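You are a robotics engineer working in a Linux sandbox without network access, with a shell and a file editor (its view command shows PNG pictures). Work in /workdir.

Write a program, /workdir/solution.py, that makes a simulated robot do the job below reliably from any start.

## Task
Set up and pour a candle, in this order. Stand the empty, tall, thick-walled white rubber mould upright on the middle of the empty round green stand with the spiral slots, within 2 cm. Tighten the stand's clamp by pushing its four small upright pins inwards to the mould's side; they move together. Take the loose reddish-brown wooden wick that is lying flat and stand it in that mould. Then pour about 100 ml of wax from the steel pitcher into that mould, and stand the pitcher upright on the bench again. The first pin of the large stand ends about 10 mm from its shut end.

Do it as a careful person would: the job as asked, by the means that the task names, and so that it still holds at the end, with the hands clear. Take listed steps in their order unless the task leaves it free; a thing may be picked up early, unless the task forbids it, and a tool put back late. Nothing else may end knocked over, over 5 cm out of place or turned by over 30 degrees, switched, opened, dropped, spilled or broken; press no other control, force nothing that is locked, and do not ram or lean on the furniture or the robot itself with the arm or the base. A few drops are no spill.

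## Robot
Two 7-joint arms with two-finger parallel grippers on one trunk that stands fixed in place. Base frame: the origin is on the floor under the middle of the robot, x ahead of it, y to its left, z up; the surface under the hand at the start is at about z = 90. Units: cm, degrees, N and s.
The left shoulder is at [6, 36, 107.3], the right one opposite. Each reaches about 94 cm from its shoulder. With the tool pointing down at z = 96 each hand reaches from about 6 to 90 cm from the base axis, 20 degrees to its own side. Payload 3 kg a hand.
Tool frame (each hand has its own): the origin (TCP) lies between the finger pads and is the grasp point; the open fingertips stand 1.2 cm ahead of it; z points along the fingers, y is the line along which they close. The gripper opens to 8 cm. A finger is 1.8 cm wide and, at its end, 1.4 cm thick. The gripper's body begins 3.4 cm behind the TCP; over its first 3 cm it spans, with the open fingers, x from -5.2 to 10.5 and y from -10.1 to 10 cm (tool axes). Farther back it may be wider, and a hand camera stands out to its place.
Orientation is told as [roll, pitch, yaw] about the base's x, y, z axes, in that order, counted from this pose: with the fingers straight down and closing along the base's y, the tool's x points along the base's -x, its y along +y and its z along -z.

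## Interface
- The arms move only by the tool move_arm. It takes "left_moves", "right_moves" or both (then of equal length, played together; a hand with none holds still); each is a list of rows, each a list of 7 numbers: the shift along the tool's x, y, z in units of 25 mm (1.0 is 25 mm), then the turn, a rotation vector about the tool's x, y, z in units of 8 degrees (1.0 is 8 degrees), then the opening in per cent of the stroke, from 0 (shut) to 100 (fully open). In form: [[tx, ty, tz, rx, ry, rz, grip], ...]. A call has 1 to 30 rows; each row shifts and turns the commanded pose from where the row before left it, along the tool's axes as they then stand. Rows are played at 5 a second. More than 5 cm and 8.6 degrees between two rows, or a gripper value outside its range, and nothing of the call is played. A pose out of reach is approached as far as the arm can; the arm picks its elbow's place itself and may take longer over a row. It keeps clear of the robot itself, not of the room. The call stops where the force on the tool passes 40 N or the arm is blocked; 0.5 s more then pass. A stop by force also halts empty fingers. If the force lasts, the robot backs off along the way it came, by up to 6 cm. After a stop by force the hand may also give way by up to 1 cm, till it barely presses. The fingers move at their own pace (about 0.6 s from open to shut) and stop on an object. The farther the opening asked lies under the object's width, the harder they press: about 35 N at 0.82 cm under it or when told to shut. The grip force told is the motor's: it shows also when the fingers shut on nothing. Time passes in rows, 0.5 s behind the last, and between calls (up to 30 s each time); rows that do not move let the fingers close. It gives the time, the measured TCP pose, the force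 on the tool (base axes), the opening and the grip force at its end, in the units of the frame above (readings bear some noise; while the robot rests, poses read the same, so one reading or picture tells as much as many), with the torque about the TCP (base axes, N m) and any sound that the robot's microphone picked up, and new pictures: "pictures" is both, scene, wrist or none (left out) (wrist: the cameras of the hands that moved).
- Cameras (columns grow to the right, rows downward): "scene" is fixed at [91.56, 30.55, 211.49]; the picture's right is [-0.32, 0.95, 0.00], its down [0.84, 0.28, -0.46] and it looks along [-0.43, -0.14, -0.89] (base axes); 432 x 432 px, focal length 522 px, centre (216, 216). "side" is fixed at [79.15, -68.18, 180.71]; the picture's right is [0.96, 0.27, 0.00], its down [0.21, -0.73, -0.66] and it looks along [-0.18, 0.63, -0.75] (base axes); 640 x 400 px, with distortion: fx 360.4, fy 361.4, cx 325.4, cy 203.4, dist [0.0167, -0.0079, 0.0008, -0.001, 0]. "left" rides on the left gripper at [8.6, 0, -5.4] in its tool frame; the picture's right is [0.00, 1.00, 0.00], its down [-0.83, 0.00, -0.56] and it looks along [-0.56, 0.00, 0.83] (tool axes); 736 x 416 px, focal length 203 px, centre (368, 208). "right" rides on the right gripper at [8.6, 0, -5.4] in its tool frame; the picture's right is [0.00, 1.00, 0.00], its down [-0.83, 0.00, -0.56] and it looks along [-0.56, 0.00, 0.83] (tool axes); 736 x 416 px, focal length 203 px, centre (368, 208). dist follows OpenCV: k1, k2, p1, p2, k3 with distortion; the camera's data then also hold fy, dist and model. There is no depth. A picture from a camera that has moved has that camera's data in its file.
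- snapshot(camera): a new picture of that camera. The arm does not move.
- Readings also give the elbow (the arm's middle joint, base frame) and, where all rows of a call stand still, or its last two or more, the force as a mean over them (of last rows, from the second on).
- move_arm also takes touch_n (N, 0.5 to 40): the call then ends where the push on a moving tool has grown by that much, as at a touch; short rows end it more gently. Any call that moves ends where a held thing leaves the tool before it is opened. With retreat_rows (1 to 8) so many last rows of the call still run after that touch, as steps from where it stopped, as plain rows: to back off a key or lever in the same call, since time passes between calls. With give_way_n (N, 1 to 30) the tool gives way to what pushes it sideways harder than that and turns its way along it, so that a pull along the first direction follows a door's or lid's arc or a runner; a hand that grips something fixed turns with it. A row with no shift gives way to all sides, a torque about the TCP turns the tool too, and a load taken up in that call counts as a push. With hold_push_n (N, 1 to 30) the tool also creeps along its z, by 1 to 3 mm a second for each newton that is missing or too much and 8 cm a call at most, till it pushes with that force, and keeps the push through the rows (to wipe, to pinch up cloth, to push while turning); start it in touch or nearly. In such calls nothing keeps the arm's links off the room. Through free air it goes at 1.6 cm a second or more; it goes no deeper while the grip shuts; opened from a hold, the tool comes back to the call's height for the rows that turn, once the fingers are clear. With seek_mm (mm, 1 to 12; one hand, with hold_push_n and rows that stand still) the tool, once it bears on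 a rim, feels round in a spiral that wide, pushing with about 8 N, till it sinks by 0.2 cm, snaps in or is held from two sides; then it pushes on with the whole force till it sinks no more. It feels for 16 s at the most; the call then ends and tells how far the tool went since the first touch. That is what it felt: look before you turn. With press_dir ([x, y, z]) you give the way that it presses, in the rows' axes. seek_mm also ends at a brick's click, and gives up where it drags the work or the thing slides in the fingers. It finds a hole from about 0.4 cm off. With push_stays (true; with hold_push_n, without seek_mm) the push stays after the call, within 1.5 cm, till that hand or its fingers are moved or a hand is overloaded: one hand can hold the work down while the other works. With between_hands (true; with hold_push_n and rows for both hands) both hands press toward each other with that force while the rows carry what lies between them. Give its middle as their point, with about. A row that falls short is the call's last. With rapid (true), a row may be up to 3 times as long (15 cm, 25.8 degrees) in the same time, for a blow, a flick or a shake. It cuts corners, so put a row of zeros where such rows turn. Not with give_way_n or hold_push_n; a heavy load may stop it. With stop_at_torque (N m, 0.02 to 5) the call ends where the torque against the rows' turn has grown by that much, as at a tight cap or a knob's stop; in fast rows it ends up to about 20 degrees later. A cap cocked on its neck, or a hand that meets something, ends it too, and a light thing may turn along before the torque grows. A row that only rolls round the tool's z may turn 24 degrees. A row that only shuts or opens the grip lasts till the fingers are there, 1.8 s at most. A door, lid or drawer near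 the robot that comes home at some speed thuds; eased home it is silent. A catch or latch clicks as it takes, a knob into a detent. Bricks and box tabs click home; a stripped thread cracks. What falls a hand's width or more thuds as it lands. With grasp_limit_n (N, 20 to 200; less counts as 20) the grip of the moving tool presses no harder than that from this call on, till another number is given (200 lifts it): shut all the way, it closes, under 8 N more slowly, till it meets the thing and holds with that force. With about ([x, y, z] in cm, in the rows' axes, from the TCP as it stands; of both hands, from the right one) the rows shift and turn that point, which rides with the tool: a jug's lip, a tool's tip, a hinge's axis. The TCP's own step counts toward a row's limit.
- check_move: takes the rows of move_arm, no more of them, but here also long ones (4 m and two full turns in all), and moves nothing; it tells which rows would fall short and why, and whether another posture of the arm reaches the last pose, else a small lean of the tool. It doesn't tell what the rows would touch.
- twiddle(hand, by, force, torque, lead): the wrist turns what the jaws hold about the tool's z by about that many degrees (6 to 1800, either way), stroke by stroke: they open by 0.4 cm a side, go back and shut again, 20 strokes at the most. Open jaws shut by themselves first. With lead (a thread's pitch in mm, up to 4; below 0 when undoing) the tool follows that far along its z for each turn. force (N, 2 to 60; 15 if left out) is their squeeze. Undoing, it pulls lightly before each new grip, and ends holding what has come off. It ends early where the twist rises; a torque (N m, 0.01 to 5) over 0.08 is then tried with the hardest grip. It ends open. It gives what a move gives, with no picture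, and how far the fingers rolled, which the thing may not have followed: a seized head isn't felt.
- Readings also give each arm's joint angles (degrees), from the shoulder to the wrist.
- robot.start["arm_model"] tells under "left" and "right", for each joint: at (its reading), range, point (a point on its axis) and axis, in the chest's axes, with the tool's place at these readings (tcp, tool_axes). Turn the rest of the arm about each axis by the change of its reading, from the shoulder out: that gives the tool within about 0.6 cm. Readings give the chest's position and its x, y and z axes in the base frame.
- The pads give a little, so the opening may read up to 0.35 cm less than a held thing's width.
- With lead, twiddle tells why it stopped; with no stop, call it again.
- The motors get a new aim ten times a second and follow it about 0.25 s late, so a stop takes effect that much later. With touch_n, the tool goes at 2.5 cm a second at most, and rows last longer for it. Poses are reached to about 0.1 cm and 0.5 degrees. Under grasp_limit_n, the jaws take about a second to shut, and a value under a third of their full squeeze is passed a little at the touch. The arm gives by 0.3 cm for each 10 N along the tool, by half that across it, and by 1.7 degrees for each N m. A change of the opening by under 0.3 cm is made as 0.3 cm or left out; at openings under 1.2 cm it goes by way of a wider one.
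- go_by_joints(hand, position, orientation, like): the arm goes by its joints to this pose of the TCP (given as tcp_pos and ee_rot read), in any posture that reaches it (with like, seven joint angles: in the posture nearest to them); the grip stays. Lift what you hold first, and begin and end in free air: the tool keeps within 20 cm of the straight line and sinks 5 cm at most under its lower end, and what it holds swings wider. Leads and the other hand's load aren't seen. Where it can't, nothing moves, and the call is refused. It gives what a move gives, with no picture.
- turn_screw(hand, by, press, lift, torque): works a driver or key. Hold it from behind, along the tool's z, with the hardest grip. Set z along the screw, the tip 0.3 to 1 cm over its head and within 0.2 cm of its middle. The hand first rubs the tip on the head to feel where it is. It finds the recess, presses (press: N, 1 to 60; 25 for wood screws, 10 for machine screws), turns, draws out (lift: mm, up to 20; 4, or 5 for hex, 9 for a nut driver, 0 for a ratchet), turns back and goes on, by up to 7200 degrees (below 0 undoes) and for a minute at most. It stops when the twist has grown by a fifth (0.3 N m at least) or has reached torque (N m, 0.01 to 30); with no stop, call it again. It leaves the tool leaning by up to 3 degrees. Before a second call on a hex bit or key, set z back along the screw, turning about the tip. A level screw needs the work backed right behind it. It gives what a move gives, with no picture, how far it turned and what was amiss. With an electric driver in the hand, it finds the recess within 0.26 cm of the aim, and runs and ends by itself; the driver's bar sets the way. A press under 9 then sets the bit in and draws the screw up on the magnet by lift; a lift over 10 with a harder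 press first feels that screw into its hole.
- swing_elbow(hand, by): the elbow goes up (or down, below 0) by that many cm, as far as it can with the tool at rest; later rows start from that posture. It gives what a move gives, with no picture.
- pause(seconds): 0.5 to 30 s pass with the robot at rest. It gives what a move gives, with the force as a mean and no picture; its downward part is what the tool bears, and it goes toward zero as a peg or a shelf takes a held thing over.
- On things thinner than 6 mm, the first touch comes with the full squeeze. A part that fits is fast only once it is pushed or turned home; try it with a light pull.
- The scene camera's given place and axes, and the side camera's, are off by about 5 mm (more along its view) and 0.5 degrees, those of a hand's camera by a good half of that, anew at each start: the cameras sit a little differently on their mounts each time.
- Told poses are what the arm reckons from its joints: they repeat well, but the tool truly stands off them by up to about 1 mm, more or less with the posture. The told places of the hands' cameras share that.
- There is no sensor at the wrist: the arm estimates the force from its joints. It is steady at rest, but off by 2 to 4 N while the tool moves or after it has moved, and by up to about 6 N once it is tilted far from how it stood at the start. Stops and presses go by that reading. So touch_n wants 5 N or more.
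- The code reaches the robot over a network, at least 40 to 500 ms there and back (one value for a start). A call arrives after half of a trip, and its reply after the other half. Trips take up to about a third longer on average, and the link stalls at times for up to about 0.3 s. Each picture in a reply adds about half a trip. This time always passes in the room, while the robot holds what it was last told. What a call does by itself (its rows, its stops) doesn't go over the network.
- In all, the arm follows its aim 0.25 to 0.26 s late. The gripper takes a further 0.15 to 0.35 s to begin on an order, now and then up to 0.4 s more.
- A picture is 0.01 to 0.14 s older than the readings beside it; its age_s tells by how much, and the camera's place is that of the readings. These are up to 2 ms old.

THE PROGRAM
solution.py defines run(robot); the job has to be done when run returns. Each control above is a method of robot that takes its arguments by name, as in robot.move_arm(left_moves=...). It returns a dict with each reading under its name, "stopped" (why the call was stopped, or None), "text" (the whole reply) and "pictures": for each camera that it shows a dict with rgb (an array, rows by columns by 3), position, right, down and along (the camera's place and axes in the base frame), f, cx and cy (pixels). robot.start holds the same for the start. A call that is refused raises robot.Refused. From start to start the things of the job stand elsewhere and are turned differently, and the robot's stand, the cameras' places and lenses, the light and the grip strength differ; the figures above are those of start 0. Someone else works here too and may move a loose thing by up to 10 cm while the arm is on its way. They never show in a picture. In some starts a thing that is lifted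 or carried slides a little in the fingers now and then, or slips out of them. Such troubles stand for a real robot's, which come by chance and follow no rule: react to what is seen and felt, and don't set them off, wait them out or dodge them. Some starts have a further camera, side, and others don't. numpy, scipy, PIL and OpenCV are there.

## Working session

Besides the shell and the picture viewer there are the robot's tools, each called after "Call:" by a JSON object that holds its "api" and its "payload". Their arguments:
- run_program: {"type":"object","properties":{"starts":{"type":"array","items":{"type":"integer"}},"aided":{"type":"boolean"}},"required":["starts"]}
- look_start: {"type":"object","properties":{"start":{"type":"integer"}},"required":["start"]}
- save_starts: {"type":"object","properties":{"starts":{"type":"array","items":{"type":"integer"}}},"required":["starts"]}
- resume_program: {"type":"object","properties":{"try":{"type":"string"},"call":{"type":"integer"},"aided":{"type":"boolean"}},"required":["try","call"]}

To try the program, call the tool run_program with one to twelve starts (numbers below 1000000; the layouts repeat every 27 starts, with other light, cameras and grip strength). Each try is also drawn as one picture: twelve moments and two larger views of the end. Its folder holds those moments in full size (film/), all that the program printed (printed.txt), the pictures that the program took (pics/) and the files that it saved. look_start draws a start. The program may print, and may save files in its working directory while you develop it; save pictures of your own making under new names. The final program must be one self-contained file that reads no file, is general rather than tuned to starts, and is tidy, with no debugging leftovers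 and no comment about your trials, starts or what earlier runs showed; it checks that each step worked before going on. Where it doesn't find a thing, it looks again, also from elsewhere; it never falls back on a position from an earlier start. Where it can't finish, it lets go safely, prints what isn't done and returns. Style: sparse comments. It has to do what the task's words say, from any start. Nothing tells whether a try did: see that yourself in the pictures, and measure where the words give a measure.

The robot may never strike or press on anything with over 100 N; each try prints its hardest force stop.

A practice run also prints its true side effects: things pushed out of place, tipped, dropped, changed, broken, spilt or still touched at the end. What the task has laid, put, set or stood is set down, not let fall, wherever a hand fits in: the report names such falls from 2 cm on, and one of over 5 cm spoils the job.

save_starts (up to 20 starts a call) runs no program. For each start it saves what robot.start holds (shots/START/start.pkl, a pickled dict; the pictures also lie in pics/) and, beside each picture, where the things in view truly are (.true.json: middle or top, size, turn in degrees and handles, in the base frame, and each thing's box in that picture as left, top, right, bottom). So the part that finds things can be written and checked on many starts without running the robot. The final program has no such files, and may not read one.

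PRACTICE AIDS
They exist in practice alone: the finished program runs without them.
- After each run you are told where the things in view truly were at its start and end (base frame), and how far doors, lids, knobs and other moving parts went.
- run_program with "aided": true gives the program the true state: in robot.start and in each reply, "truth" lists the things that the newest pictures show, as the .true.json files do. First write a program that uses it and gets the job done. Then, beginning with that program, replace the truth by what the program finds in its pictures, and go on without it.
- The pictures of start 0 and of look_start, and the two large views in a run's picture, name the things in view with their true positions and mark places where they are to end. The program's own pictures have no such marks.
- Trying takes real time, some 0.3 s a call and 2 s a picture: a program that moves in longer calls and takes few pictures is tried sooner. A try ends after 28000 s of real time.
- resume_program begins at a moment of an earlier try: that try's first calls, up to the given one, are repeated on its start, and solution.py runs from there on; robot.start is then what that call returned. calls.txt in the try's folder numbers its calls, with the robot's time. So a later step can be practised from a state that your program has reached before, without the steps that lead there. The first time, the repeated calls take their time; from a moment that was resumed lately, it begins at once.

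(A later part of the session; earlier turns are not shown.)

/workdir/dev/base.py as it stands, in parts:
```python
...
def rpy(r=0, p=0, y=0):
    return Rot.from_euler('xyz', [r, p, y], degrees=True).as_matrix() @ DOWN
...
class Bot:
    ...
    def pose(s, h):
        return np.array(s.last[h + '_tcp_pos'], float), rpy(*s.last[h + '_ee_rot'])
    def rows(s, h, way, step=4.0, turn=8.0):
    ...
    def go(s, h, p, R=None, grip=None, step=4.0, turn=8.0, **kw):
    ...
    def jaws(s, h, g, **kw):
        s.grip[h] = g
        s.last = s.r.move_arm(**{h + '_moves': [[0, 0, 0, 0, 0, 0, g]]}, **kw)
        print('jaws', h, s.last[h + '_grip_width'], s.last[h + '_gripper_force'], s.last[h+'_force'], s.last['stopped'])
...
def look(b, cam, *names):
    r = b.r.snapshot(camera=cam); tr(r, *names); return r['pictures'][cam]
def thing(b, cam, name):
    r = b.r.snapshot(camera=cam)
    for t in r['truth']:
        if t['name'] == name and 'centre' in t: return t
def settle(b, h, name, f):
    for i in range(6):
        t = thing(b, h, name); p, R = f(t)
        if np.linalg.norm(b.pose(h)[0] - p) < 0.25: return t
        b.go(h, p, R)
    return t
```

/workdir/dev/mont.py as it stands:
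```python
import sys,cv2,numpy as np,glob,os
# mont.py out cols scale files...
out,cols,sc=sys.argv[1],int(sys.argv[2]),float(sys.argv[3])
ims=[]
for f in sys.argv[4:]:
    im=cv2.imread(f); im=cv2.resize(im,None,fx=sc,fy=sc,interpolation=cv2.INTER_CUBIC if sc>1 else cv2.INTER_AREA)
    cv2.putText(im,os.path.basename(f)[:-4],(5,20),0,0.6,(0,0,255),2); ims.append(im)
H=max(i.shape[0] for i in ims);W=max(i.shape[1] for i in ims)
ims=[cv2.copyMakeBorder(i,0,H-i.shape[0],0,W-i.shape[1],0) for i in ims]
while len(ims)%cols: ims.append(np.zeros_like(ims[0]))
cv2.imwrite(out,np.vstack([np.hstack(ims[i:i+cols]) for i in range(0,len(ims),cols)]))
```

View /workdir/view/a.png

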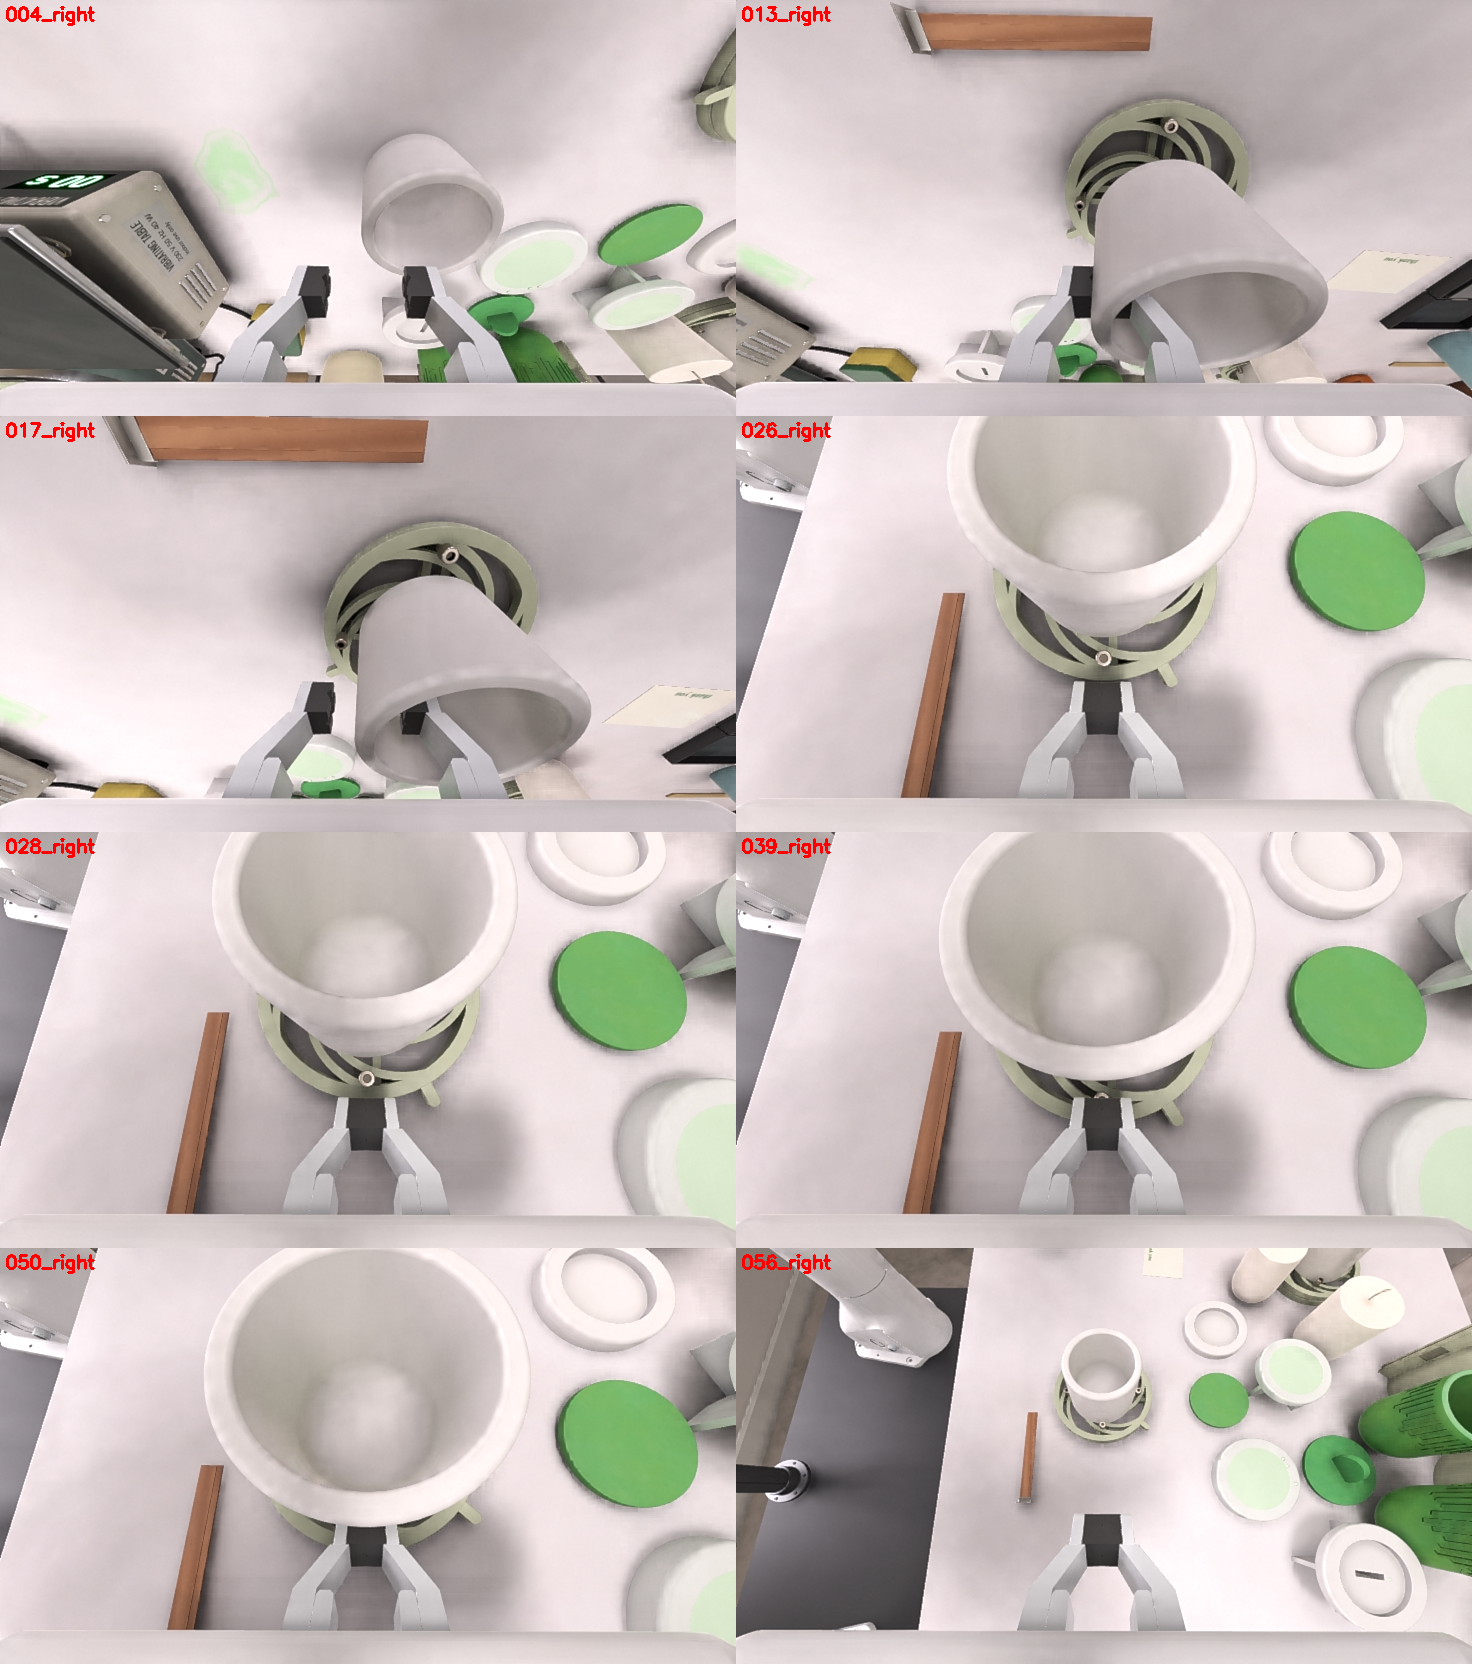

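```bash
cd /workdir; cat dev/base.py > solution.py; cat >> solution.py <<'E'
def run(robot):
    b = Bot(robot)
    b.go('right', [45, -20, 115], rpy())
    b.grip['left'] = 50
    def f(t, up=8):
        a = np.radians(t['yaw']); e = np.array([np.cos(a), np.sin(a), 0])
        p = np.array(t['centre']) - 6.45 * e; p[2] = 99.6 + up
        return p, rpy(0, 30, t['yaw'] + 180)
    t = settle(b, 'left', 'steel pouring pitcher', f)
    p, R = f(t, 0)
    b.go('left', p, R, step=1, touch_n=8); look(b, 'left', 'pitcher')
    b.jaws('left', 0); look(b, 'left', 'pitcher')
    print(robot.pause(seconds=1)['text'])
    b.go('left', p + [0, 0, 1], R, step=0.5); look(b, 'left', 'pitcher')
    b.go('left', p + [0, 0, 3], R, step=0.5); look(b, 'left', 'pitcher')
    print(robot.pause(seconds=3)['text']); look(b, 'left', 'pitcher')
    robot.pause(seconds=10); look(b, 'left', 'pitcher'); look(b, 'side')
E
```

```text
(no output)
```

Call:
{"api": "resume_program", "payload": {"try": "runs/005_start0", "call": 49, "aided": true}}

```text
start 0: the program ran to its end; ended at 80 s after 18 calls; force stops 0; side effects: pitcher is still touched; picture: runs/006_start0/film.png
truly, at the start (base frame, cm): spare candle mould middle [60.6, -15.2, 93.5], turned 174.0 degrees; large centring stand top [50.0, 10.0, 91.5], turned -95.0 degrees; first pin of the large stand middle [50.0, 4.3, 91.9], slid to -0.5 (shut -0.6, open 1.9); spare wooden wick middle [40.0, 2.4, 90.4], turned 0.0 degrees; steel pouring pitcher middle [41.4, 45.1, 96.0], turned -75.0 degrees; bench casting area top [68.5, 10.0, 90.0], turned -90.0 degrees; thank-you card middle [60.5, 37.5, 90.0], turned -96.0 degrees; third pin of the large stand middle [50.0, 15.6, 91.9], slid to -0.5 (shut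 -0.6, open 1.9); small candle middle [73.8, 29.7, 93.3], turned 10.0 degrees; small flat lid mould middle [67.3, 22.0, 90.5], turned -90.0 degrees; second pin of the large stand middle [55.6, 9.9, 91.9], slid to -0.5 (shut -0.6, open 1.9); large stand spiral plate middle [50.0, 9.9, 91.2], turned to -14.0 degrees (shut -14.0, open 51.0); ink pad middle [59.9, 50.5, 90.7], turned -90.0 degrees; fourth pin of the large stand middle [44.4, 10.0, 91.9], slid to -0.5 (shut -0.6, open 1.9); large centring stand middle [50.0, 10.0, 90.4], turned -90.0 degrees; wick bar middle [84.5, 33.4, 98.7], turned -91.0 degrees
truly, at the end (base frame, cm): spare candle mould middle [50.0, 10.8, 95.0], turned -164.0 degrees; large centring stand top [50.1, 10.9, 91.5], turned -73.0 degrees; first pin of the large stand middle [50.1, 6.1, 91.9], slid to 0.29 (shut -0.6, open 1.9); spare wooden wick middle [40.0, 2.4, 90.4], turned 0.0 degrees; steel pouring pitcher middle [41.0, 46.2, 97.2], turned -75.0 degrees; bench casting area top [68.5, 10.0, 90.0], turned -90.0 degrees; ink pad middle [59.9, 50.5, 90.7], turned -90.0 degrees; thank-you card middle [60.5, 37.5, 90.0], turned -96.0 degrees; gift box lid middle [62.5, 66.0, 91.0], turned -87.0 degrees; ink pad lid middle [67.2, 50.5, 90.3], turned to 180.0 degrees (shut 0.0, open 180.0); vibrator switch middle [57.5, -47.0, 92.9], turned to -0.0 degrees (shut 0.0, open 50.0); vibrating plate middle [67.0, -46.0, 98.9], slid to 0.0 (shut -0.2, open 0.5); mixing cup middle [76.0, 60.0, 93.8], turned -90.0 degrees; fourth pin of the large stand middle [45.2, 10.9, 91.9], slid to 0.29 (shut -0.6, open 1.9); large stand spiral plate middle [50.2, 10.9, 91.2], turned to 8.2 degrees (shut -14.0, open 51.0); flat disc casting middle [70.2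, -0.9, 91.2], turned -90.0 degrees
truly, parts that move: first pin of the large stand slides from -6 (shut) to 19 (open) mm: -5 at the start, -5 to 2.9 on the way, 2.9 at the end; third pin of the large stand slides from -6 (shut) to 19 (open) mm: -5 at the start, -5 to 2.9 on the way, 2.9 at the end; second pin of the large stand slides from -6 (shut) to 19 (open) mm: -5 at the start, -5 to 2.9 on the way, 2.9 at the end; large stand spiral plate turns from -14 (shut) to 51 (open) degrees: -14 at the start, -14 to 8.2 on the way, 8.2 at the end; fourth pin of the large stand slides from -6 (shut) to 19 (open) mm: -5 at the start, -5 to 2.9 on the way, 2.9 at the end; ink pad lid turns from 0 (shut) to 180 (open) degrees: 180 at the start, 180 to 180 on the way, 180 at the end; vibrating plate slides from -2 (shut) to 5 (open) mm: 0 at the start, 0 to 0 on the way, 0 at the end; vibrator switch turns from 0 (shut) to 50 (open) degrees: -0 at the start, -0 to -0 on the way, -0 at the end
41.4, 45.1, 96.0], 'yaw': -75.0, 'tilt': 0, 'foot_top_z': [90.0, 102.0], 'handles': [[39.7, 51.5, 97.5]]}
time: 62.3
left_tcp_pos: [39.75, 51.35, 99.64]
left_ee_rot: [0.1, 29.8, 105.0]
left_force: [0.3, 0.8, 0.0]
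left_mean force: [0.22, 0.85, -0.04]
left_moment: [0.15, -0.08, -0.05]
left_grip_width: 0.79
left_gripper_force: 35.0
left_joint angles: [-22.6, -19.1, -13.4, 150.8, 27.0, 61.6, 54.2]
left_elbow: [2.7, 36.72, 139.81]
right_tcp_pos: [44.98, -19.99, 114.98]
right_ee_rot: [0.2, 0.1, -0.1]
right_force: [-0.1, 2.5, -1.2]
right_mean force: [-0.25, 2.47, -1.13]
right_moment: [-0.46, -0.02, 0.14]
right_grip_width: 0.0
right_gripper_force: 27.1
right_joint angles: [16.2, -24.9, 5.1, 132.4, 2.5, 72.4, 20.3]
right_elbow: [0.2, -36.9, 139.4]
chest position: [0.0, -0.0, 107.3]
chest axes: [[1.0, 0.0, 0.0], [0.0, 1.0, 0.0], [0.0, 0.0, 1.0]]
go left t 63.3 [ 39.73  51.33 100.6 ] err [-0.03  0.04  0.08] 0.22 F [-0.1, 0.0, -4.7] w 0.79 [-22.8, -20.1, -13.3, 150.1, 26.3, 63.1, 55.2]
   T {'name': 'steel pouring pitcher', 'centre': [41.3, 45.5, 96.5], 'yaw': -75.0, 'tilt': 5, 'foot_top_z': [89.8, 103.1], 'handles': [[39.6, 51.7, 98.5]]}
go left t 65.0 [ 39.73  51.33 102.6 ] err [-0.03 -0.   -0.04] 0.17 F [0.7, 0.6, -3.8] w 0.79 [-23.1, -22.0, -13.1, 148.8, 25.5, 65.9, 56.9]
   T {'name': 'steel pouring pitcher', 'centre': [41.0, 46.2, 97.2], 'yaw': -75.0, 'tilt': 16, 'foot_top_z': [89.4, 105.0], 'handles': [[39.5, 52.0, 100.5]]}
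time: 68.8
left_tcp_pos: [39.71, 51.32, 102.56]
left_ee_rot: [0.2, 30.0, 105.1]
left_force: [0.6, 0.8, -3.2]
left_mean force: [0.59, 0.73, -3.3]
left_moment: [0.18, 0.12, -0.25]
left_grip_width: 0.79
left_gripper_force: 35.3
left_joint angles: [-23.1, -22.0, -13.2, 148.8, 25.5, 65.9, 56.9]
left_elbow: [1.19, 36.01, 139.6]
right_tcp_pos: [45.0, -19.97, 114.98]
right_ee_rot: [0.2, 0.1, -0.1]
right_force: [-0.3, 2.5, -1.3]
right_mean force: [-0.29, 2.46, -1.19]
right_moment: [-0.46, -0.03, 0.14]
right_grip_width: 0.0
right_gripper_force: 27.3
right_joint angles: [16.2, -24.9, 5.2, 132.4, 2.5, 72.4, 20.3]
right_elbow: [0.2, -36.9, 139.4]
chest position: [0.0, -0.0, 107.3]
chest axes: [[1.0, 0.0, 0.0], [0.0, 1.0, 0.0], [0.0, 0.0, 1.0]]
   T {'name': 'steel pouring pitcher', 'centre': [41.0, 46.2, 97.2], 'yaw': -75.0, 'tilt': 16, 'foot_top_z': [89.4, 105.0], 'handles': [[39.5, 52.0, 100.5]]}
   T {'name': 'steel pouring pitcher', 'centre': [41.0, 46.2, 97.2], 'yaw': -75.0, 'tilt': 16, 'foot_top_z': [89.4, 105.0], 'handles': [[39.5, 52.0, 100.5]]}
```

```bash
cd /workdir; cut -c1-220 runs/006_start0/printed.txt | grep -E "^(go|jaws|   T|STOP)"; F=($(ls runs/006_start0/pics/*_left.png)); echo ${#F[@]}; python3 dev/mont.py view/a.png 2 1 ${F[@]: -7:5} $(ls runs/006_start0/pics/*_side.png | tail -1)
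```

```text
go right t 51.2 [ 45 -20 115] err [-0.03  0.05 -0.04] 0.24 F [0.9, 2.1, -1.1] w 0.0 [16.3, -24.9, 5.1, 132.4, 2.5, 72.4, 20.1]
go left t 54.8 [ 39.73  51.33 107.6 ] err [-0.07  0.02 -0.03] 0.33 F [1.4, -1.6, -1.4] w 3.99 [-23.7, -26.0, -12.9, 144.8, 23.8, 72.8, 60.5]
go left t 58.9 [39.73 51.33 99.6 ] err [0.03 0.03 0.04] 0.26 F [0.9, 0.9, 0.5] w 3.99 [-22.5, -19.1, -13.4, 150.9, 27.1, 61.3, 54.1]
   T {'name': 'steel pouring pitcher', 'centre': [41.4, 45.1, 96.0], 'yaw': -75.0, 'tilt': 0, 'foot_top_z': [90.0, 102.0], 'handles': [[39.7, 51.5, 97.5]]}
jaws left 0.79 34.8 [0.2, 0.8, 0.0] None
   T {'name': 'steel pouring pitcher', 'centre': [41.4, 45.1, 96.0], 'yaw': -75.0, 'tilt': 0, 'foot_top_z': [90.0, 102.0], 'handles': [[39.7, 51.5, 97.5]]}
go left t 63.3 [ 39.73  51.33 100.6 ] err [-0.03  0.04  0.08] 0.22 F [-0.1, 0.0, -4.7] w 0.79 [-22.8, -20.1, -13.3, 150.1, 26.3, 63.1, 55.2]
   T {'name': 'steel pouring pitcher', 'centre': [41.3, 45.5, 96.5], 'yaw': -75.0, 'tilt': 5, 'foot_top_z': [89.8, 103.1], 'handles': [[39.6, 51.7, 98.5]]}
go left t 65.0 [ 39.73  51.33 102.6 ] err [-0.03 -0.   -0.04] 0.17 F [0.7, 0.6, -3.8] w 0.79 [-23.1, -22.0, -13.1, 148.8, 25.5, 65.9, 56.9]
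   T {'name': 'steel pouring pitcher', 'centre': [41.0, 46.2, 97.2], 'yaw': -75.0, 'tilt': 16, 'foot_top_z': [89.4, 105.0], 'handles': [[39.5, 52.0, 100.5]]}
   T {'name': 'steel pouring pitcher', 'centre': [41.0, 46.2, 97.2], 'yaw': -75.0, 'tilt': 16, 'foot_top_z': [89.4, 105.0], 'handles': [[39.5, 52.0, 100.5]]}
   T {'name': 'steel pouring pitcher', 'centre': [41.0, 46.2, 97.2], 'yaw': -75.0, 'tilt': 16, 'foot_top_z': [89.4, 105.0], 'handles': [[39.5, 52.0, 100.5]]}
8
```

View /workdir/view/a.png

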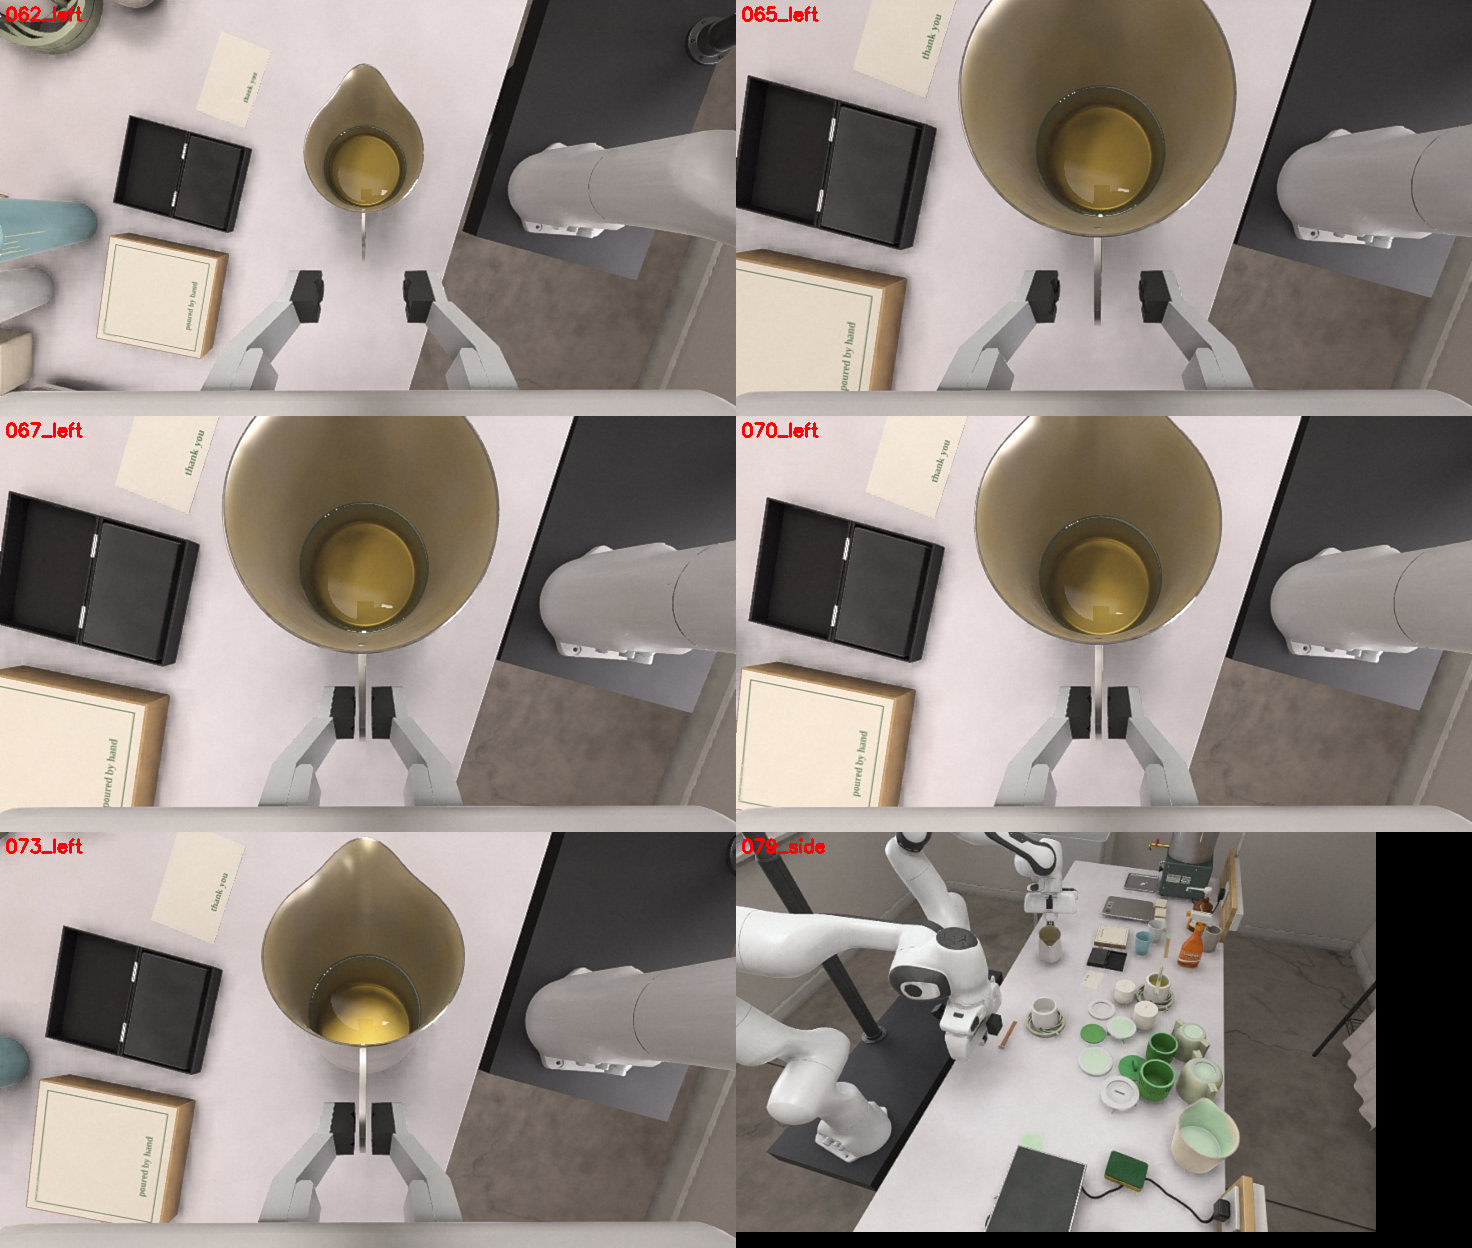

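```bash
cd /workdir; cat dev/base.py > solution.py; cat >> solution.py <<'E'
def run(robot):
    b = Bot(robot)
    b.go('right', [45, -20, 115], rpy())
    b.go('left', [40, 52, 112], rpy(0, 30, 105), grip=50)
    for phi, rad, z in [(45, 6.5, 7.5), (45, 6.2, 8.0), (60, 6.5, 7.0), (60, 6.0, 7.0), (20, 4.8, 10.6), (45, 5.6, 9.9), (75, 6.3, 7.0), (30, 6.7, 8.6)]:
        print('=== ', phi, rad, z)
        b.grip['left'] = 40
        t = thing(b, 'left', 'steel pouring pitcher')
        a = np.radians(t['yaw']); e = np.array([np.cos(a), np.sin(a), 0])
        p = np.array(t['centre']) - rad * e; p[2] = 90 + z
        R = rpy(0, phi, t['yaw'] + 180)
        b.go('left', p - 5 * R[:, 2], R)
        b.go('left', p, R, step=1, touch_n=8)
        b.jaws('left', 0); look(b, 'left', 'pitcher')
        b.go('left', p + [0, 0, 2], R, step=0.5); look(b, 'left', 'pitcher')
        r = robot.pause(seconds=2); print(r['left_mean force'], r['left_moment']); look(b, 'left', 'pitcher')
        b.go('left', p, R, step=0.5, touch_n=10)
        b.jaws('left', 40)
        b.go('left', p - 5 * R[:, 2], R)
E
```

```text
(no output)
```

Call:
{"api": "resume_program", "payload": {"try": "runs/005_start0", "call": 49, "aided": true}}

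```text
start 0: the program ran to its end; ended at 171 s after 98 calls; force stops 0; side effects: none; picture: runs/007_start0/film.png
truly, at the start (base frame, cm): spare candle mould middle [60.6, -15.2, 93.5], turned 174.0 degrees; large centring stand top [50.0, 10.0, 91.5], turned -95.0 degrees; first pin of the large stand middle [50.0, 4.3, 91.9], slid to -0.5 (shut -0.6, open 1.9); spare wooden wick middle [40.0, 2.4, 90.4], turned 0.0 degrees; steel pouring pitcher middle [41.4, 45.1, 96.0], turned -75.0 degrees; bench casting area top [68.5, 10.0, 90.0], turned -90.0 degrees; thank-you card middle [60.5, 37.5, 90.0], turned -96.0 degrees; third pin of the large stand middle [50.0, 15.6, 91.9], slid to -0.5 (shut -0.6, open 1.9); small candle middle [73.8, 29.7, 93.3], turned 10.0 degrees; small flat lid mould middle [67.3, 22.0, 90.5], turned -90.0 degrees; second pin of the large stand middle [55.6, 9.9, 91.9], slid to -0.5 (shut -0.6, open 1.9); large stand spiral plate middle [50.0, 9.9, 91.2], turned to -14.0 degrees (shut -14.0, open 51.0); ink pad middle [59.9, 50.5, 90.7], turned -90.0 degrees; fourth pin of the large stand middle [44.4, 10.0, 91.9], slid to -0.5 (shut -0.6, open 1.9); large centring stand middle [50.0, 10.0, 90.4], turned -90.0 degrees; wick bar middle [84.5, 33.4, 98.7], turned -91.0 degrees
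truly, at the end (base frame, cm): spare candle mould middle [50.0, 10.8, 95.0], turned -164.0 degrees; large centring stand top [50.1, 10.9, 91.5], turned -73.0 degrees; first pin of the large stand middle [50.1, 6.1, 91.9], slid to 0.29 (shut -0.6, open 1.9); spare wooden wick middle [40.0, 2.4, 90.4], turned 0.0 degrees; steel pouring pitcher middle [40.5, 47.4, 96.0], turned -75.0 degrees; bench casting area top [68.5, 10.0, 90.0], turned -90.0 degrees; ink pad middle [59.9, 50.5, 90.7], turned -90.0 degrees; gift box lid middle [62.5, 66.0, 91.0], turned -87.0 degrees; thank-you card middle [60.5, 37.5, 90.0], turned -96.0 degrees; ink pad lid middle [67.2, 50.5, 90.3], turned to 180.0 degrees (shut 0.0, open 180.0); vibrator switch middle [57.5, -47.0, 92.9], turned to -0.0 degrees (shut 0.0, open 50.0); vibrating plate middle [67.0, -46.0, 98.9], slid to 0.0 (shut -0.2, open 0.5); fourth pin of the large stand middle [45.2, 10.9, 91.9], slid to 0.29 (shut -0.6, open 1.9); mixing cup middle [76.0, 60.0, 93.8], turned -90.0 degrees; large stand spiral plate middle [50.2, 10.9, 91.2], turned to 8.2 degrees (shut -14.0, open 51.0); flat disc casting middle [70.2, -0.9, 91.2], turned -90.0 degrees
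truly, parts that move: first pin of the large stand slides from -6 (shut) to 19 (open) mm: -5 at the start, -5 to 2.9 on the way, 2.9 at the end; third pin of the large stand slides from -6 (shut) to 19 (open) mm: -5 at the start, -5 to 2.9 on the way, 2.9 at the end; second pin of the large stand slides from -6 (shut) to 19 (open) mm: -5 at the start, -5 to 2.9 on the way, 2.9 at the end; large stand spiral plate turns from -14 (shut) to 51 (open) degrees: -14 at the start, -14 to 8.2 on the way, 8.2 at the end; fourth pin of the large stand slides from -6 (shut) to 19 (open) mm: -5 at the start, -5 to 2.9 on the way, 2.9 at the end; ink pad lid turns from 0 (shut) to 180 (open) degrees: 180 at the start, 180 to 180 on the way, 180 at the end; vibrating plate slides from -2 (shut) to 5 (open) mm: 0 at the start, 0 to 0 on the way, 0 at the end; vibrator switch turns from 0 (shut) to 50 (open) degrees: -0 at the start, -0 to -0 on the way, -0 at the end
17 [-28.3, 14.2, -31.5, 129.6, 49.4, 106.5, 22.9]
go left t 145.0 [38.97 53.19 97.  ] err [-0.06 -0.14 -0.04] 0.45 F [-0.9, 1.7, 0.5] w 3.17 [-24.9, 10.9, -29.2, 136.1, 51.8, 101.0, 23.6]
jaws left 0.76 35.3 [-1.6, 1.1, -0.5] None
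   T {'name': 'steel pouring pitcher', 'centre': [40.6, 47.1, 96.0], 'yaw': -74.0, 'tilt': 0, 'foot_top_z': [90.0, 102.0], 'handles': [[38.8, 53.5, 97.5]]}
go left t 148.0 [38.97 53.19 99.  ] err [ 0.07 -0.05  0.04] 0.45 F [-0.5, -1.2, -4.0] w 0.73 [-24.8, 8.0, -29.5, 136.1, 51.3, 102.0, 26.3]
   T {'name': 'steel pouring pitcher', 'centre': [40.5, 47.4, 96.9], 'yaw': -75.0, 'tilt': 11, 'foot_top_z': [89.6, 104.1], 'handles': [[38.9, 53.4, 99.6]]}
[-0.67, -1.43, -4.21] [0.1, -0.01, -0.03]
   T {'name': 'steel pouring pitcher', 'centre': [40.5, 47.4, 96.9], 'yaw': -75.0, 'tilt': 11, 'foot_top_z': [89.6, 104.2], 'handles': [[39.0, 53.4, 99.6]]}
go left t 152.7 [38.97 53.19 97.  ] err [-0.04  0.11  0.12] 0.45 F [-0.8, 0.6, 5.0] w 0.76 [-25.2, 10.8, -29.3, 136.0, 52.1, 101.2, 23.7]
jaws left 3.17 0.1 [0.0, -1.5, 1.6] None
go left t 155.3 [37.72 57.85 98.29] err [-0.01 -0.05 -0.14] 0.45 F [-1.4, -2.1, -1.8] w 3.17 [-28.3, 13.8, -31.2, 129.9, 49.0, 105.8, 23.4]
===  30 6.7 8.6
go left t 157.5 [ 38.12  56.19 102.93] err [0.02 0.03 0.06] 0.2 F [-0.4, 0.8, -0.1] w 3.17 [-22.4, -19.3, -20.8, 144.6, 21.6, 68.9, 53.0]
go left t 160.2 [38.77 53.77 98.6 ] err [-0.03 -0.04 -0.03] 0.35 F [-0.5, 0.9, 0.0] w 3.17 [-20.4, -17.0, -19.2, 150.0, 24.9, 61.0, 51.6]
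jaws left 0.79 35.1 [-0.8, 1.2, 0.0] None
   T {'name': 'steel pouring pitcher', 'centre': [40.5, 47.3, 96.0], 'yaw': -74.0, 'tilt': 0, 'foot_top_z': [90.0, 102.0], 'handles': [[38.7, 53.7, 97.5]]}
go left t 163.3 [ 38.77  53.77 100.6 ] err [-0.02 -0.    0.05] 0.26 F [2.2, 1.4, -5.3] w 0.79 [-20.9, -19.3, -18.8, 148.7, 23.6, 64.0, 53.6]
   T {'name': 'steel pouring pitcher', 'centre': [40.4, 47.9, 96.9], 'yaw': -75.0, 'tilt': 11, 'foot_top_z': [89.6, 104.2], 'handles': [[38.7, 53.9, 99.6]]}
[2.22, 1.42, -5.23] [0.0, 0.32, -0.24]
   T {'name': 'steel pouring pitcher', 'centre': [40.4, 47.9, 96.9], 'yaw': -75.0, 'tilt': 11, 'foot_top_z': [89.6, 104.2], 'handles': [[38.7, 53.9, 99.6]]}
go left t 167.9 [38.77 53.77 98.6 ] err [0.04 0.07 0.14] 1.32 F [0.3, 2.9, 3.1] w 0.79 [-20.4, -16.4, -19.9, 149.1, 25.8, 62.6, 50.7]
jaws left 3.17 0.0 [0.9, 2.0, 1.3] None
go left t 170.6 [ 38.12  56.19 102.93] err [-0.09 -0.16 -0.15] 1.06 F [1.3, 1.1, -3.5] w 3.17 [-22.7, -20.1, -20.0, 145.8, 20.9, 67.6, 54.0]
```

```bash
cd /workdir; D=$(ls -d runs/* | tail -1); cut -c1-170 $D/printed.txt | grep -E "^(jaws|   T|STOP|==|\[)"
```

```text
===  45 6.5 7.5
jaws left 0.79 35.3 [0.9, 1.5, -0.7] None
   T {'name': 'steel pouring pitcher', 'centre': [41.4, 45.1, 96.0], 'yaw': -75.0, 'tilt': 0, 'foot_top_z': [90.0, 102.0], 'handles': [[39.7, 51.5, 97.5]]}
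   T {'name': 'steel pouring pitcher', 'centre': [41.2, 45.1, 97.9], 'yaw': -76.0, 'tilt': 0, 'foot_top_z': [91.8, 104.0], 'handles': [[39.6, 51.5, 99.4]]}
[0.06, 0.0, -5.85] [0.23, 0.02, -0.1]
   T {'name': 'steel pouring pitcher', 'centre': [41.2, 45.1, 97.9], 'yaw': -76.0, 'tilt': 1, 'foot_top_z': [91.8, 104.0], 'handles': [[39.6, 51.5, 99.4]]}
jaws left 3.2 0.0 [0.1, 0.5, 0.5] None
===  45 6.2 8.0
jaws left 0.79 34.9 [-1.4, 0.7, 0.7] None
   T {'name': 'steel pouring pitcher', 'centre': [41.4, 45.1, 96.0], 'yaw': -76.0, 'tilt': 0, 'foot_top_z': [90.0, 102.0], 'handles': [[39.8, 51.5, 97.5]]}
   T {'name': 'steel pouring pitcher', 'centre': [41.2, 45.6, 96.9], 'yaw': -76.0, 'tilt': 11, 'foot_top_z': [89.6, 104.1], 'handles': [[39.8, 51.7, 99.5]]}
[-1.34, 1.53, -4.36] [-0.09, -0.18, -0.12]
   T {'name': 'steel pouring pitcher', 'centre': [41.3, 45.6, 96.9], 'yaw': -76.0, 'tilt': 11, 'foot_top_z': [89.6, 104.1], 'handles': [[39.8, 51.7, 99.6]]}
jaws left 3.17 0.0 [-1.1, 1.3, 1.2] None
===  60 6.5 7.0
jaws left 0.76 34.8 [-1.4, 0.0, -0.1] None
   T {'name': 'steel pouring pitcher', 'centre': [41.3, 45.2, 96.0], 'yaw': -75.0, 'tilt': 0, 'foot_top_z': [90.0, 102.0], 'handles': [[39.6, 51.6, 97.5]]}
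   T {'name': 'steel pouring pitcher', 'centre': [41.3, 45.5, 96.9], 'yaw': -75.0, 'tilt': 11, 'foot_top_z': [89.6, 104.2], 'handles': [[39.8, 51.5, 99.6]]}
[-0.54, -1.67, -3.23] [0.23, -0.01, 0.04]
   T {'name': 'steel pouring pitcher', 'centre': [41.3, 45.5, 96.9], 'yaw': -75.0, 'tilt': 11, 'foot_top_z': [89.6, 104.2], 'handles': [[39.8, 51.5, 99.6]]}
jaws left 3.17 0.0 [0.2, 0.0, 1.6] None
===  60 6.0 7.0
jaws left 0.79 35.1 [-1.4, 2.6, 1.0] None
   T {'name': 'steel pouring pitcher', 'centre': [41.3, 45.3, 96.0], 'yaw': -75.0, 'tilt': 0, 'foot_top_z': [90.0, 102.0], 'handles': [[39.7, 51.7, 97.5]]}
   T {'name': 'steel pouring pitcher', 'centre': [41.3, 45.5, 96.8], 'yaw': -75.0, 'tilt': 10, 'foot_top_z': [89.7, 104.0], 'handles': [[39.7, 51.6, 99.4]]}
[-0.43, -1.56, -5.34] [0.23, 0.04, -0.07]
   T {'name': 'steel pouring pitcher', 'centre': [41.3, 45.5, 96.8], 'yaw': -75.0, 'tilt': 10, 'foot_top_z': [89.7, 104.0], 'handles': [[39.7, 51.6, 99.4]]}
jaws left 3.17 0.1 [-0.5, 0.9, 0.7] None
===  20 4.8 10.6
jaws left 0.76 35.1 [-0.5, 1.5, 0.0] None
   T {'name': 'steel pouring pitcher', 'centre': [41.3, 45.4, 96.0], 'yaw': -75.0, 'tilt': 0, 'foot_top_z': [90.0, 102.0], 'handles': [[39.6, 51.8, 97.5]]}
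   T {'name': 'steel pouring pitcher', 'centre': [41.2, 46.0, 97.7], 'yaw': -75.0, 'tilt': 5, 'foot_top_z': [91.1, 104.3], 'handles': [[39.5, 52.2, 99.7]]}
[0.87, 2.03, -5.23] [-0.03, 0.06, -0.2]
   T {'name': 'steel pouring pitcher', 'centre': [41.2, 46.0, 97.7], 'yaw': -75.0, 'tilt': 5, 'foot_top_z': [91.1, 104.3], 'handles': [[39.5, 52.2, 99.7]]}
STOP stopped in row 5 (left hand): the force on the tool changed by as much as was asked; the commanded pose now lies on the row's line, as far along as the tool got
jaws left 3.17 0.1 [0.9, 0.4, 0.1] None
===  45 5.6 9.9
jaws left 0.76 34.9 [-1.2, 2.5, 0.3] None
   T {'name': 'steel pouring pitcher', 'centre': [41.1, 46.0, 96.0], 'yaw': -75.0, 'tilt': 0, 'foot_top_z': [90.0, 102.0], 'handles': [[39.4, 52.4, 97.5]]}
   T {'name': 'steel pouring pitcher', 'centre': [40.6, 47.1, 97.0], 'yaw': -76.0, 'tilt': 12, 'foot_top_z': [89.5, 104.5], 'handles': [[39.2, 53.0, 99.9]]}
[-1.43, -0.65, -3.49] [0.2, -0.08, 0.04]
   T {'name': 'steel pouring pitcher', 'centre': [40.6, 47.1, 97.0], 'yaw': -76.0, 'tilt': 12, 'foot_top_z': [89.5, 104.5], 'handles': [[39.2, 53.0, 99.9]]}
STOP stopped in row 4 (left hand): the force on the tool changed by as much as was asked; the commanded pose now lies on the row's line, as far along as the tool got
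jaws left 3.17 0.0 [0.4, 0.3, 0.1] None
===  75 6.3 7.0
jaws left 0.76 35.3 [-1.6, 1.1, -0.5] None
   T {'name': 'steel pouring pitcher', 'centre': [40.6, 47.1, 96.0], 'yaw': -74.0, 'tilt': 0, 'foot_top_z': [90.0, 102.0], 'handles': [[38.8, 53.5, 97.5]]}
   T {'name': 'steel pouring pitcher', 'centre': [40.5, 47.4, 96.9], 'yaw': -75.0, 'tilt': 11, 'foot_top_z': [89.6, 104.1], 'handles': [[38.9, 53.4, 99.6]]}
[-0.67, -1.43, -4.21] [0.1, -0.01, -0.03]
   T {'name': 'steel pouring pitcher', 'centre': [40.5, 47.4, 96.9], 'yaw': -75.0, 'tilt': 11, 'foot_top_z': [89.6, 104.2], 'handles': [[39.0, 53.4, 99.6]]}
jaws left 3.17 0.1 [0.0, -1.5, 1.6] None
===  30 6.7 8.6
jaws left 0.79 35.1 [-0.8, 1.2, 0.0] None
   T {'name': 'steel pouring pitcher', 'centre': [40.5, 47.3, 96.0], 'yaw': -74.0, 'tilt': 0, 'foot_top_z': [90.0, 102.0], 'handles': [[38.7, 53.7, 97.5]]}
   T {'name': 'steel pouring pitcher', 'centre': [40.4, 47.9, 96.9], 'yaw': -75.0, 'tilt': 11, 'foot_top_z': [89.6, 104.2], 'handles': [[38.7, 53.9, 99.6]]}
[2.22, 1.42, -5.23] [0.0, 0.32, -0.24]
   T {'name': 'steel pouring pitcher', 'centre': [40.4, 47.9, 96.9], 'yaw': -75.0, 'tilt': 11, 'foot_top_z': [89.6, 104.2], 'handles': [[38.7, 53.9, 99.6]]}
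jaws left 3.17 0.0 [0.9, 2.0, 1.3] None
```

```bash
cd /workdir; cat dev/base.py > solution.py; cat >> solution.py <<'E'
def pitch_pose(tip, psi, th, side):
    P = Rot.from_euler('ZY', [psi, th], degrees=True).as_matrix()
    return tip + P @ (np.array([-6.3, 0, 9.1]) - [5.75, 0, 12]), P @ rpy(0, 0, side)
def run(robot):
    b = Bot(robot)
    b.go('right', [45, -25, 115], rpy())
    b.go('left', [42, 48, 112], rpy(0, 0, -80), grip=85)
    def f(t, up=8):
        a = np.radians(t['yaw']); e = np.array([np.cos(a), np.sin(a), 0])
        p = np.array(t['centre']) - 4.9 * e; p[2] = 99.1 + up
        return p, rpy(0, 0, t['yaw'] - 90)
    t = settle(b, 'left', 'steel pouring pitcher', f)
    p, R = f(t, 0)
    b.go('left', p, R, step=1, touch_n=8); look(b, 'left', 'pitcher')
    b.jaws('left', 0); look(b, 'left', 'pitcher')
    b.go('left', p + [0, 0, 3], R, step=0.5); look(b, 'left', 'pitcher')
    S = np.array([50, 10.8, 0])
    b.go('left', [42, 30, 112], rpy(0, 0, -80), step=2, turn=5); look(b, 'left', 'pitcher')
    tip = S + [0, -2, 112]
    b.go('left', *pitch_pose(tip, 90, 0, -90), step=2, turn=5); look(b, 'left', 'pitcher')
    b.go('left', *pitch_pose(tip, 90, 20, -90), step=2, turn=4)
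    b.go('left', *pitch_pose(tip - [0, 0, 4], 90, 40, -90), step=2, turn=4)
    tip[2] = 104
    b.go('left', *pitch_pose(tip, 90, 55, -90), step=2, turn=3); look(b, 'left', 'pitcher'); look(b, 'side')
    for yaw, phi in [(180, 70), (180, 50), (150, 60), (0, -20), (0, 0)]:
        R = rpy(0, phi, yaw); cam = S + [-14, 0, 113]
        print(yaw, phi, robot.check_move(right_moves=b.rows('right', [(b.pose('right')[0], rpy(0, 0, yaw / 2)), (b.pose('right')[0], R), (cam - R @ [8.6, 0, -5.4], R)], 100, 170))['text'])
E
```

```text
(no output)
```

Call:
{"api": "resume_program", "payload": {"try": "runs/005_start0", "call": 49, "aided": true}}

```text
start 0: the program ran to its end; ended at 81 s after 25 calls; force stops 0; side effects: pitcher tipped; pitcher is still touched; picture: runs/008_start0/film.png
truly, at the start (base frame, cm): spare candle mould middle [60.6, -15.2, 93.5], turned 174.0 degrees; large centring stand top [50.0, 10.0, 91.5], turned -95.0 degrees; first pin of the large stand middle [50.0, 4.3, 91.9], slid to -0.5 (shut -0.6, open 1.9); spare wooden wick middle [40.0, 2.4, 90.4], turned 0.0 degrees; steel pouring pitcher middle [41.4, 45.1, 96.0], turned -75.0 degrees; bench casting area top [68.5, 10.0, 90.0], turned -90.0 degrees; thank-you card middle [60.5, 37.5, 90.0], turned -96.0 degrees; third pin of the large stand middle [50.0, 15.6, 91.9], slid to -0.5 (shut -0.6, open 1.9); small candle middle [73.8, 29.7, 93.3], turned 10.0 degrees; small flat lid mould middle [67.3, 22.0, 90.5], turned -90.0 degrees; second pin of the large stand middle [55.6, 9.9, 91.9], slid to -0.5 (shut -0.6, open 1.9); large stand spiral plate middle [50.0, 9.9, 91.2], turned to -14.0 degrees (shut -14.0, open 51.0); ink pad middle [59.9, 50.5,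 90.7], turned -90.0 degrees; fourth pin of the large stand middle [44.4, 10.0, 91.9], slid to -0.5 (shut -0.6, open 1.9); large centring stand middle [50.0, 10.0, 90.4], turned -90.0 degrees; wick bar middle [84.5, 33.4, 98.7], turned -91.0 degrees
truly, at the end (base frame, cm): spare candle mould middle [50.0, 10.8, 95.0], turned -164.0 degrees; large centring stand top [50.1, 10.9, 91.5], turned -73.0 degrees; first pin of the large stand middle [50.1, 6.1, 91.9], slid to 0.29 (shut -0.6, open 1.9); spare wooden wick middle [40.0, 2.4, 90.4], turned 0.0 degrees; steel pouring pitcher middle [50.0, -0.5, 106.5], turned 89.0 degrees; bench casting area top [68.5, 10.0, 90.0], turned -90.0 degrees; fourth pin of the large stand middle [45.2, 10.9, 91.9], slid to 0.29 (shut -0.6, open 1.9); large stand spiral plate middle [50.2, 10.9, 91.2], turned to 8.2 degrees (shut -14.0, open 51.0); large centring stand middle [50.1, 10.9, 90.4], turned -90.0 degrees; flat disc casting middle [70.2, -0.9, 91.2], turned -90.0 degrees; large flat lid mould middle [70.2, -0.9, 90.7], turned -90.0 degrees; flat pot lid middle [66.8, 10.5, 90.3], turned -90.0 degrees; vibrator switch middle [57.5, -47.0, 92.9], turned to -0.0 degrees (shut 0.0, open 50.0); vibrating plate middle [67.0, -46.0, 98.9], slid to 0.0 (shut -0.2, open 0.5); knobbed disc casting middle [75.6, 13.2, 92.2], turned -66.0 degrees; small finned lid mould middle [75.6, 13.2, 91.7], turned -66.0 degrees
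truly, parts that move: first pin of the large stand slides from -6 (shut) to 19 (open) mm: -5 at the start, -5 to 2.9 on the way, 2.9 at the end; third pin of the large stand slides from -6 (shut) to 19 (open) mm: -5 at the start, -5 to 2.9 on the way, 2.9 at the end; second pin of the large stand slides from -6 (shut) to 19 (open) mm: -5 at the start, -5 to 2.9 on the way, 2.9 at the end; large stand spiral plate turns from -14 (shut) to 51 (open) degrees: -14 at the start, -14 to 8.2 on the way, 8.2 at the end; fourth pin of the large stand slides from -6 (shut) to 19 (open) mm: -5 at the start, -5 to 2.9 on the way, 2.9 at the end; vibrating plate slides from -2 (shut) to 5 (open) mm: 0 at the start, 0 to 0 on the way, 0 at the end; ink pad lid turns from 0 (shut) to 180 (open) degrees: 180 at the start, 180 to 180 on the way, 180 at the end; vibration dial turns from 0 (shut) to 120 (open) degrees: 0 at the start, 0 to 0 on the way, 0 at the end
go left t 57.0 [ 40.13  49.83 107.1 ] err [-0.01  0.07  0.03] 0.25 F [1.4, 1.0, -0.3] w 6.8 [22.7, -42.1, -40.2, 148.3, -27.5, 68.9, -163.6]
go left t 61.1 [40.13 49.83 99.1 ] err [-0.02 -0.04 -0.02] 0.44 F [-2.1, 1.5, -0.1] w 6.8 [23.5, -35.2, -46.8, 155.6, -30.9, 54.7, -163.1]
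   T {'name': 'steel pouring pitcher', 'centre': [41.4, 45.1, 96.0], 'yaw': -75.0, 'tilt': 0, 'foot_top_z': [90.0, 102.0], 'handles': [[39.7, 51.5, 97.5]]}
jaws left 4.49 34.7 [-1.2, 0.0, -0.7] None
   T {'name': 'steel pouring pitcher', 'centre': [41.4, 45.2, 96.0], 'yaw': -75.0, 'tilt': 1, 'foot_top_z': [90.0, 102.1], 'handles': [[39.7, 51.6, 97.5]]}
go left t 65.5 [ 40.13  49.83 102.1 ] err [-0.06  0.03 -0.01] 0.47 F [0.2, 2.8, -6.8] w 4.49 [22.6, -38.9, -44.1, 153.6, -30.0, 59.8, -163.6]
   T {'name': 'steel pouring pitcher', 'centre': [41.3, 45.2, 99.1], 'yaw': -76.0, 'tilt': 1, 'foot_top_z': [92.9, 105.3], 'handles': [[39.7, 51.7, 100.4]]}
go left t 69.9 [ 42  30 112] err [0.06 0.02 0.05] 0.46 F [0.3, 2.8, -5.5] w 4.49 [16.8, -34.9, -6.4, 144.4, -3.6, 70.4, -67.6]
   T {'name': 'steel pouring pitcher', 'centre': [46.7, 30.8, 108.8], 'yaw': 9.0, 'tilt': 1, 'foot_top_z': [102.7, 114.9], 'handles': [[40.1, 29.8, 110.4]]}
go left t 74.3 [ 50.    -3.25 109.1 ] err [ 0.18  0.05 -0.23] 0.41 F [2.4, 2.8, -5.3] w 4.49 [20.1, 7.0, 22.5, 107.8, -3.0, 65.5, 43.9]
   T {'name': 'steel pouring pitcher', 'centre': [50.1, 1.5, 105.6], 'yaw': 89.0, 'tilt': 1, 'foot_top_z': [99.5, 111.7], 'handles': [[50.1, -5.1, 107.2]]}
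go left t 76.1 [ 50.    -3.52 113.4 ] err [ 0.11 -0.05  0.08] 0.71 F [0.5, 1.9, -6.9] w 4.49 [16.6, -0.8, 21.4, 113.8, 19.2, 56.5, 29.1]
go left t 78.0 [ 50.    -2.29 113.52] err [ 0.02  0.04 -0.08] 0.41 F [1.1, -0.6, -4.7] w 4.49 [16.2, -6.0, 17.7, 123.6, 48.0, 48.3, 5.3]
go left t 79.8 [ 50.    -0.49 112.21] err [ 0.04 -0.06  0.04] 0.37 F [-1.2, 0.1, -3.0] w 4.49 [16.3, -7.0, 13.5, 129.2, 71.2, 50.6, -15.5]
   T {'name': 'steel pouring pitcher', 'centre': [50.0, -0.4, 106.5], 'yaw': 89.0, 'tilt': 56, 'foot_top_z': [97.2, 115.8], 'handles': [[49.9, -3.0, 112.8]]}
180 70 every row is in reach
180 50 every row is in reach
150 60 every row is in reach
0 -20 right hand would fall short: row 3 (row 3: the arm would meet the other arm; short by 10.0 cm and 0.0 degrees; no clear posture reaches the last pose from here)
0 0 right hand would fall short: row 3 (row 3: the arm would meet the other arm; short by 11.7 cm and 0.0 degrees; no clear posture reaches the last pose from here)
```

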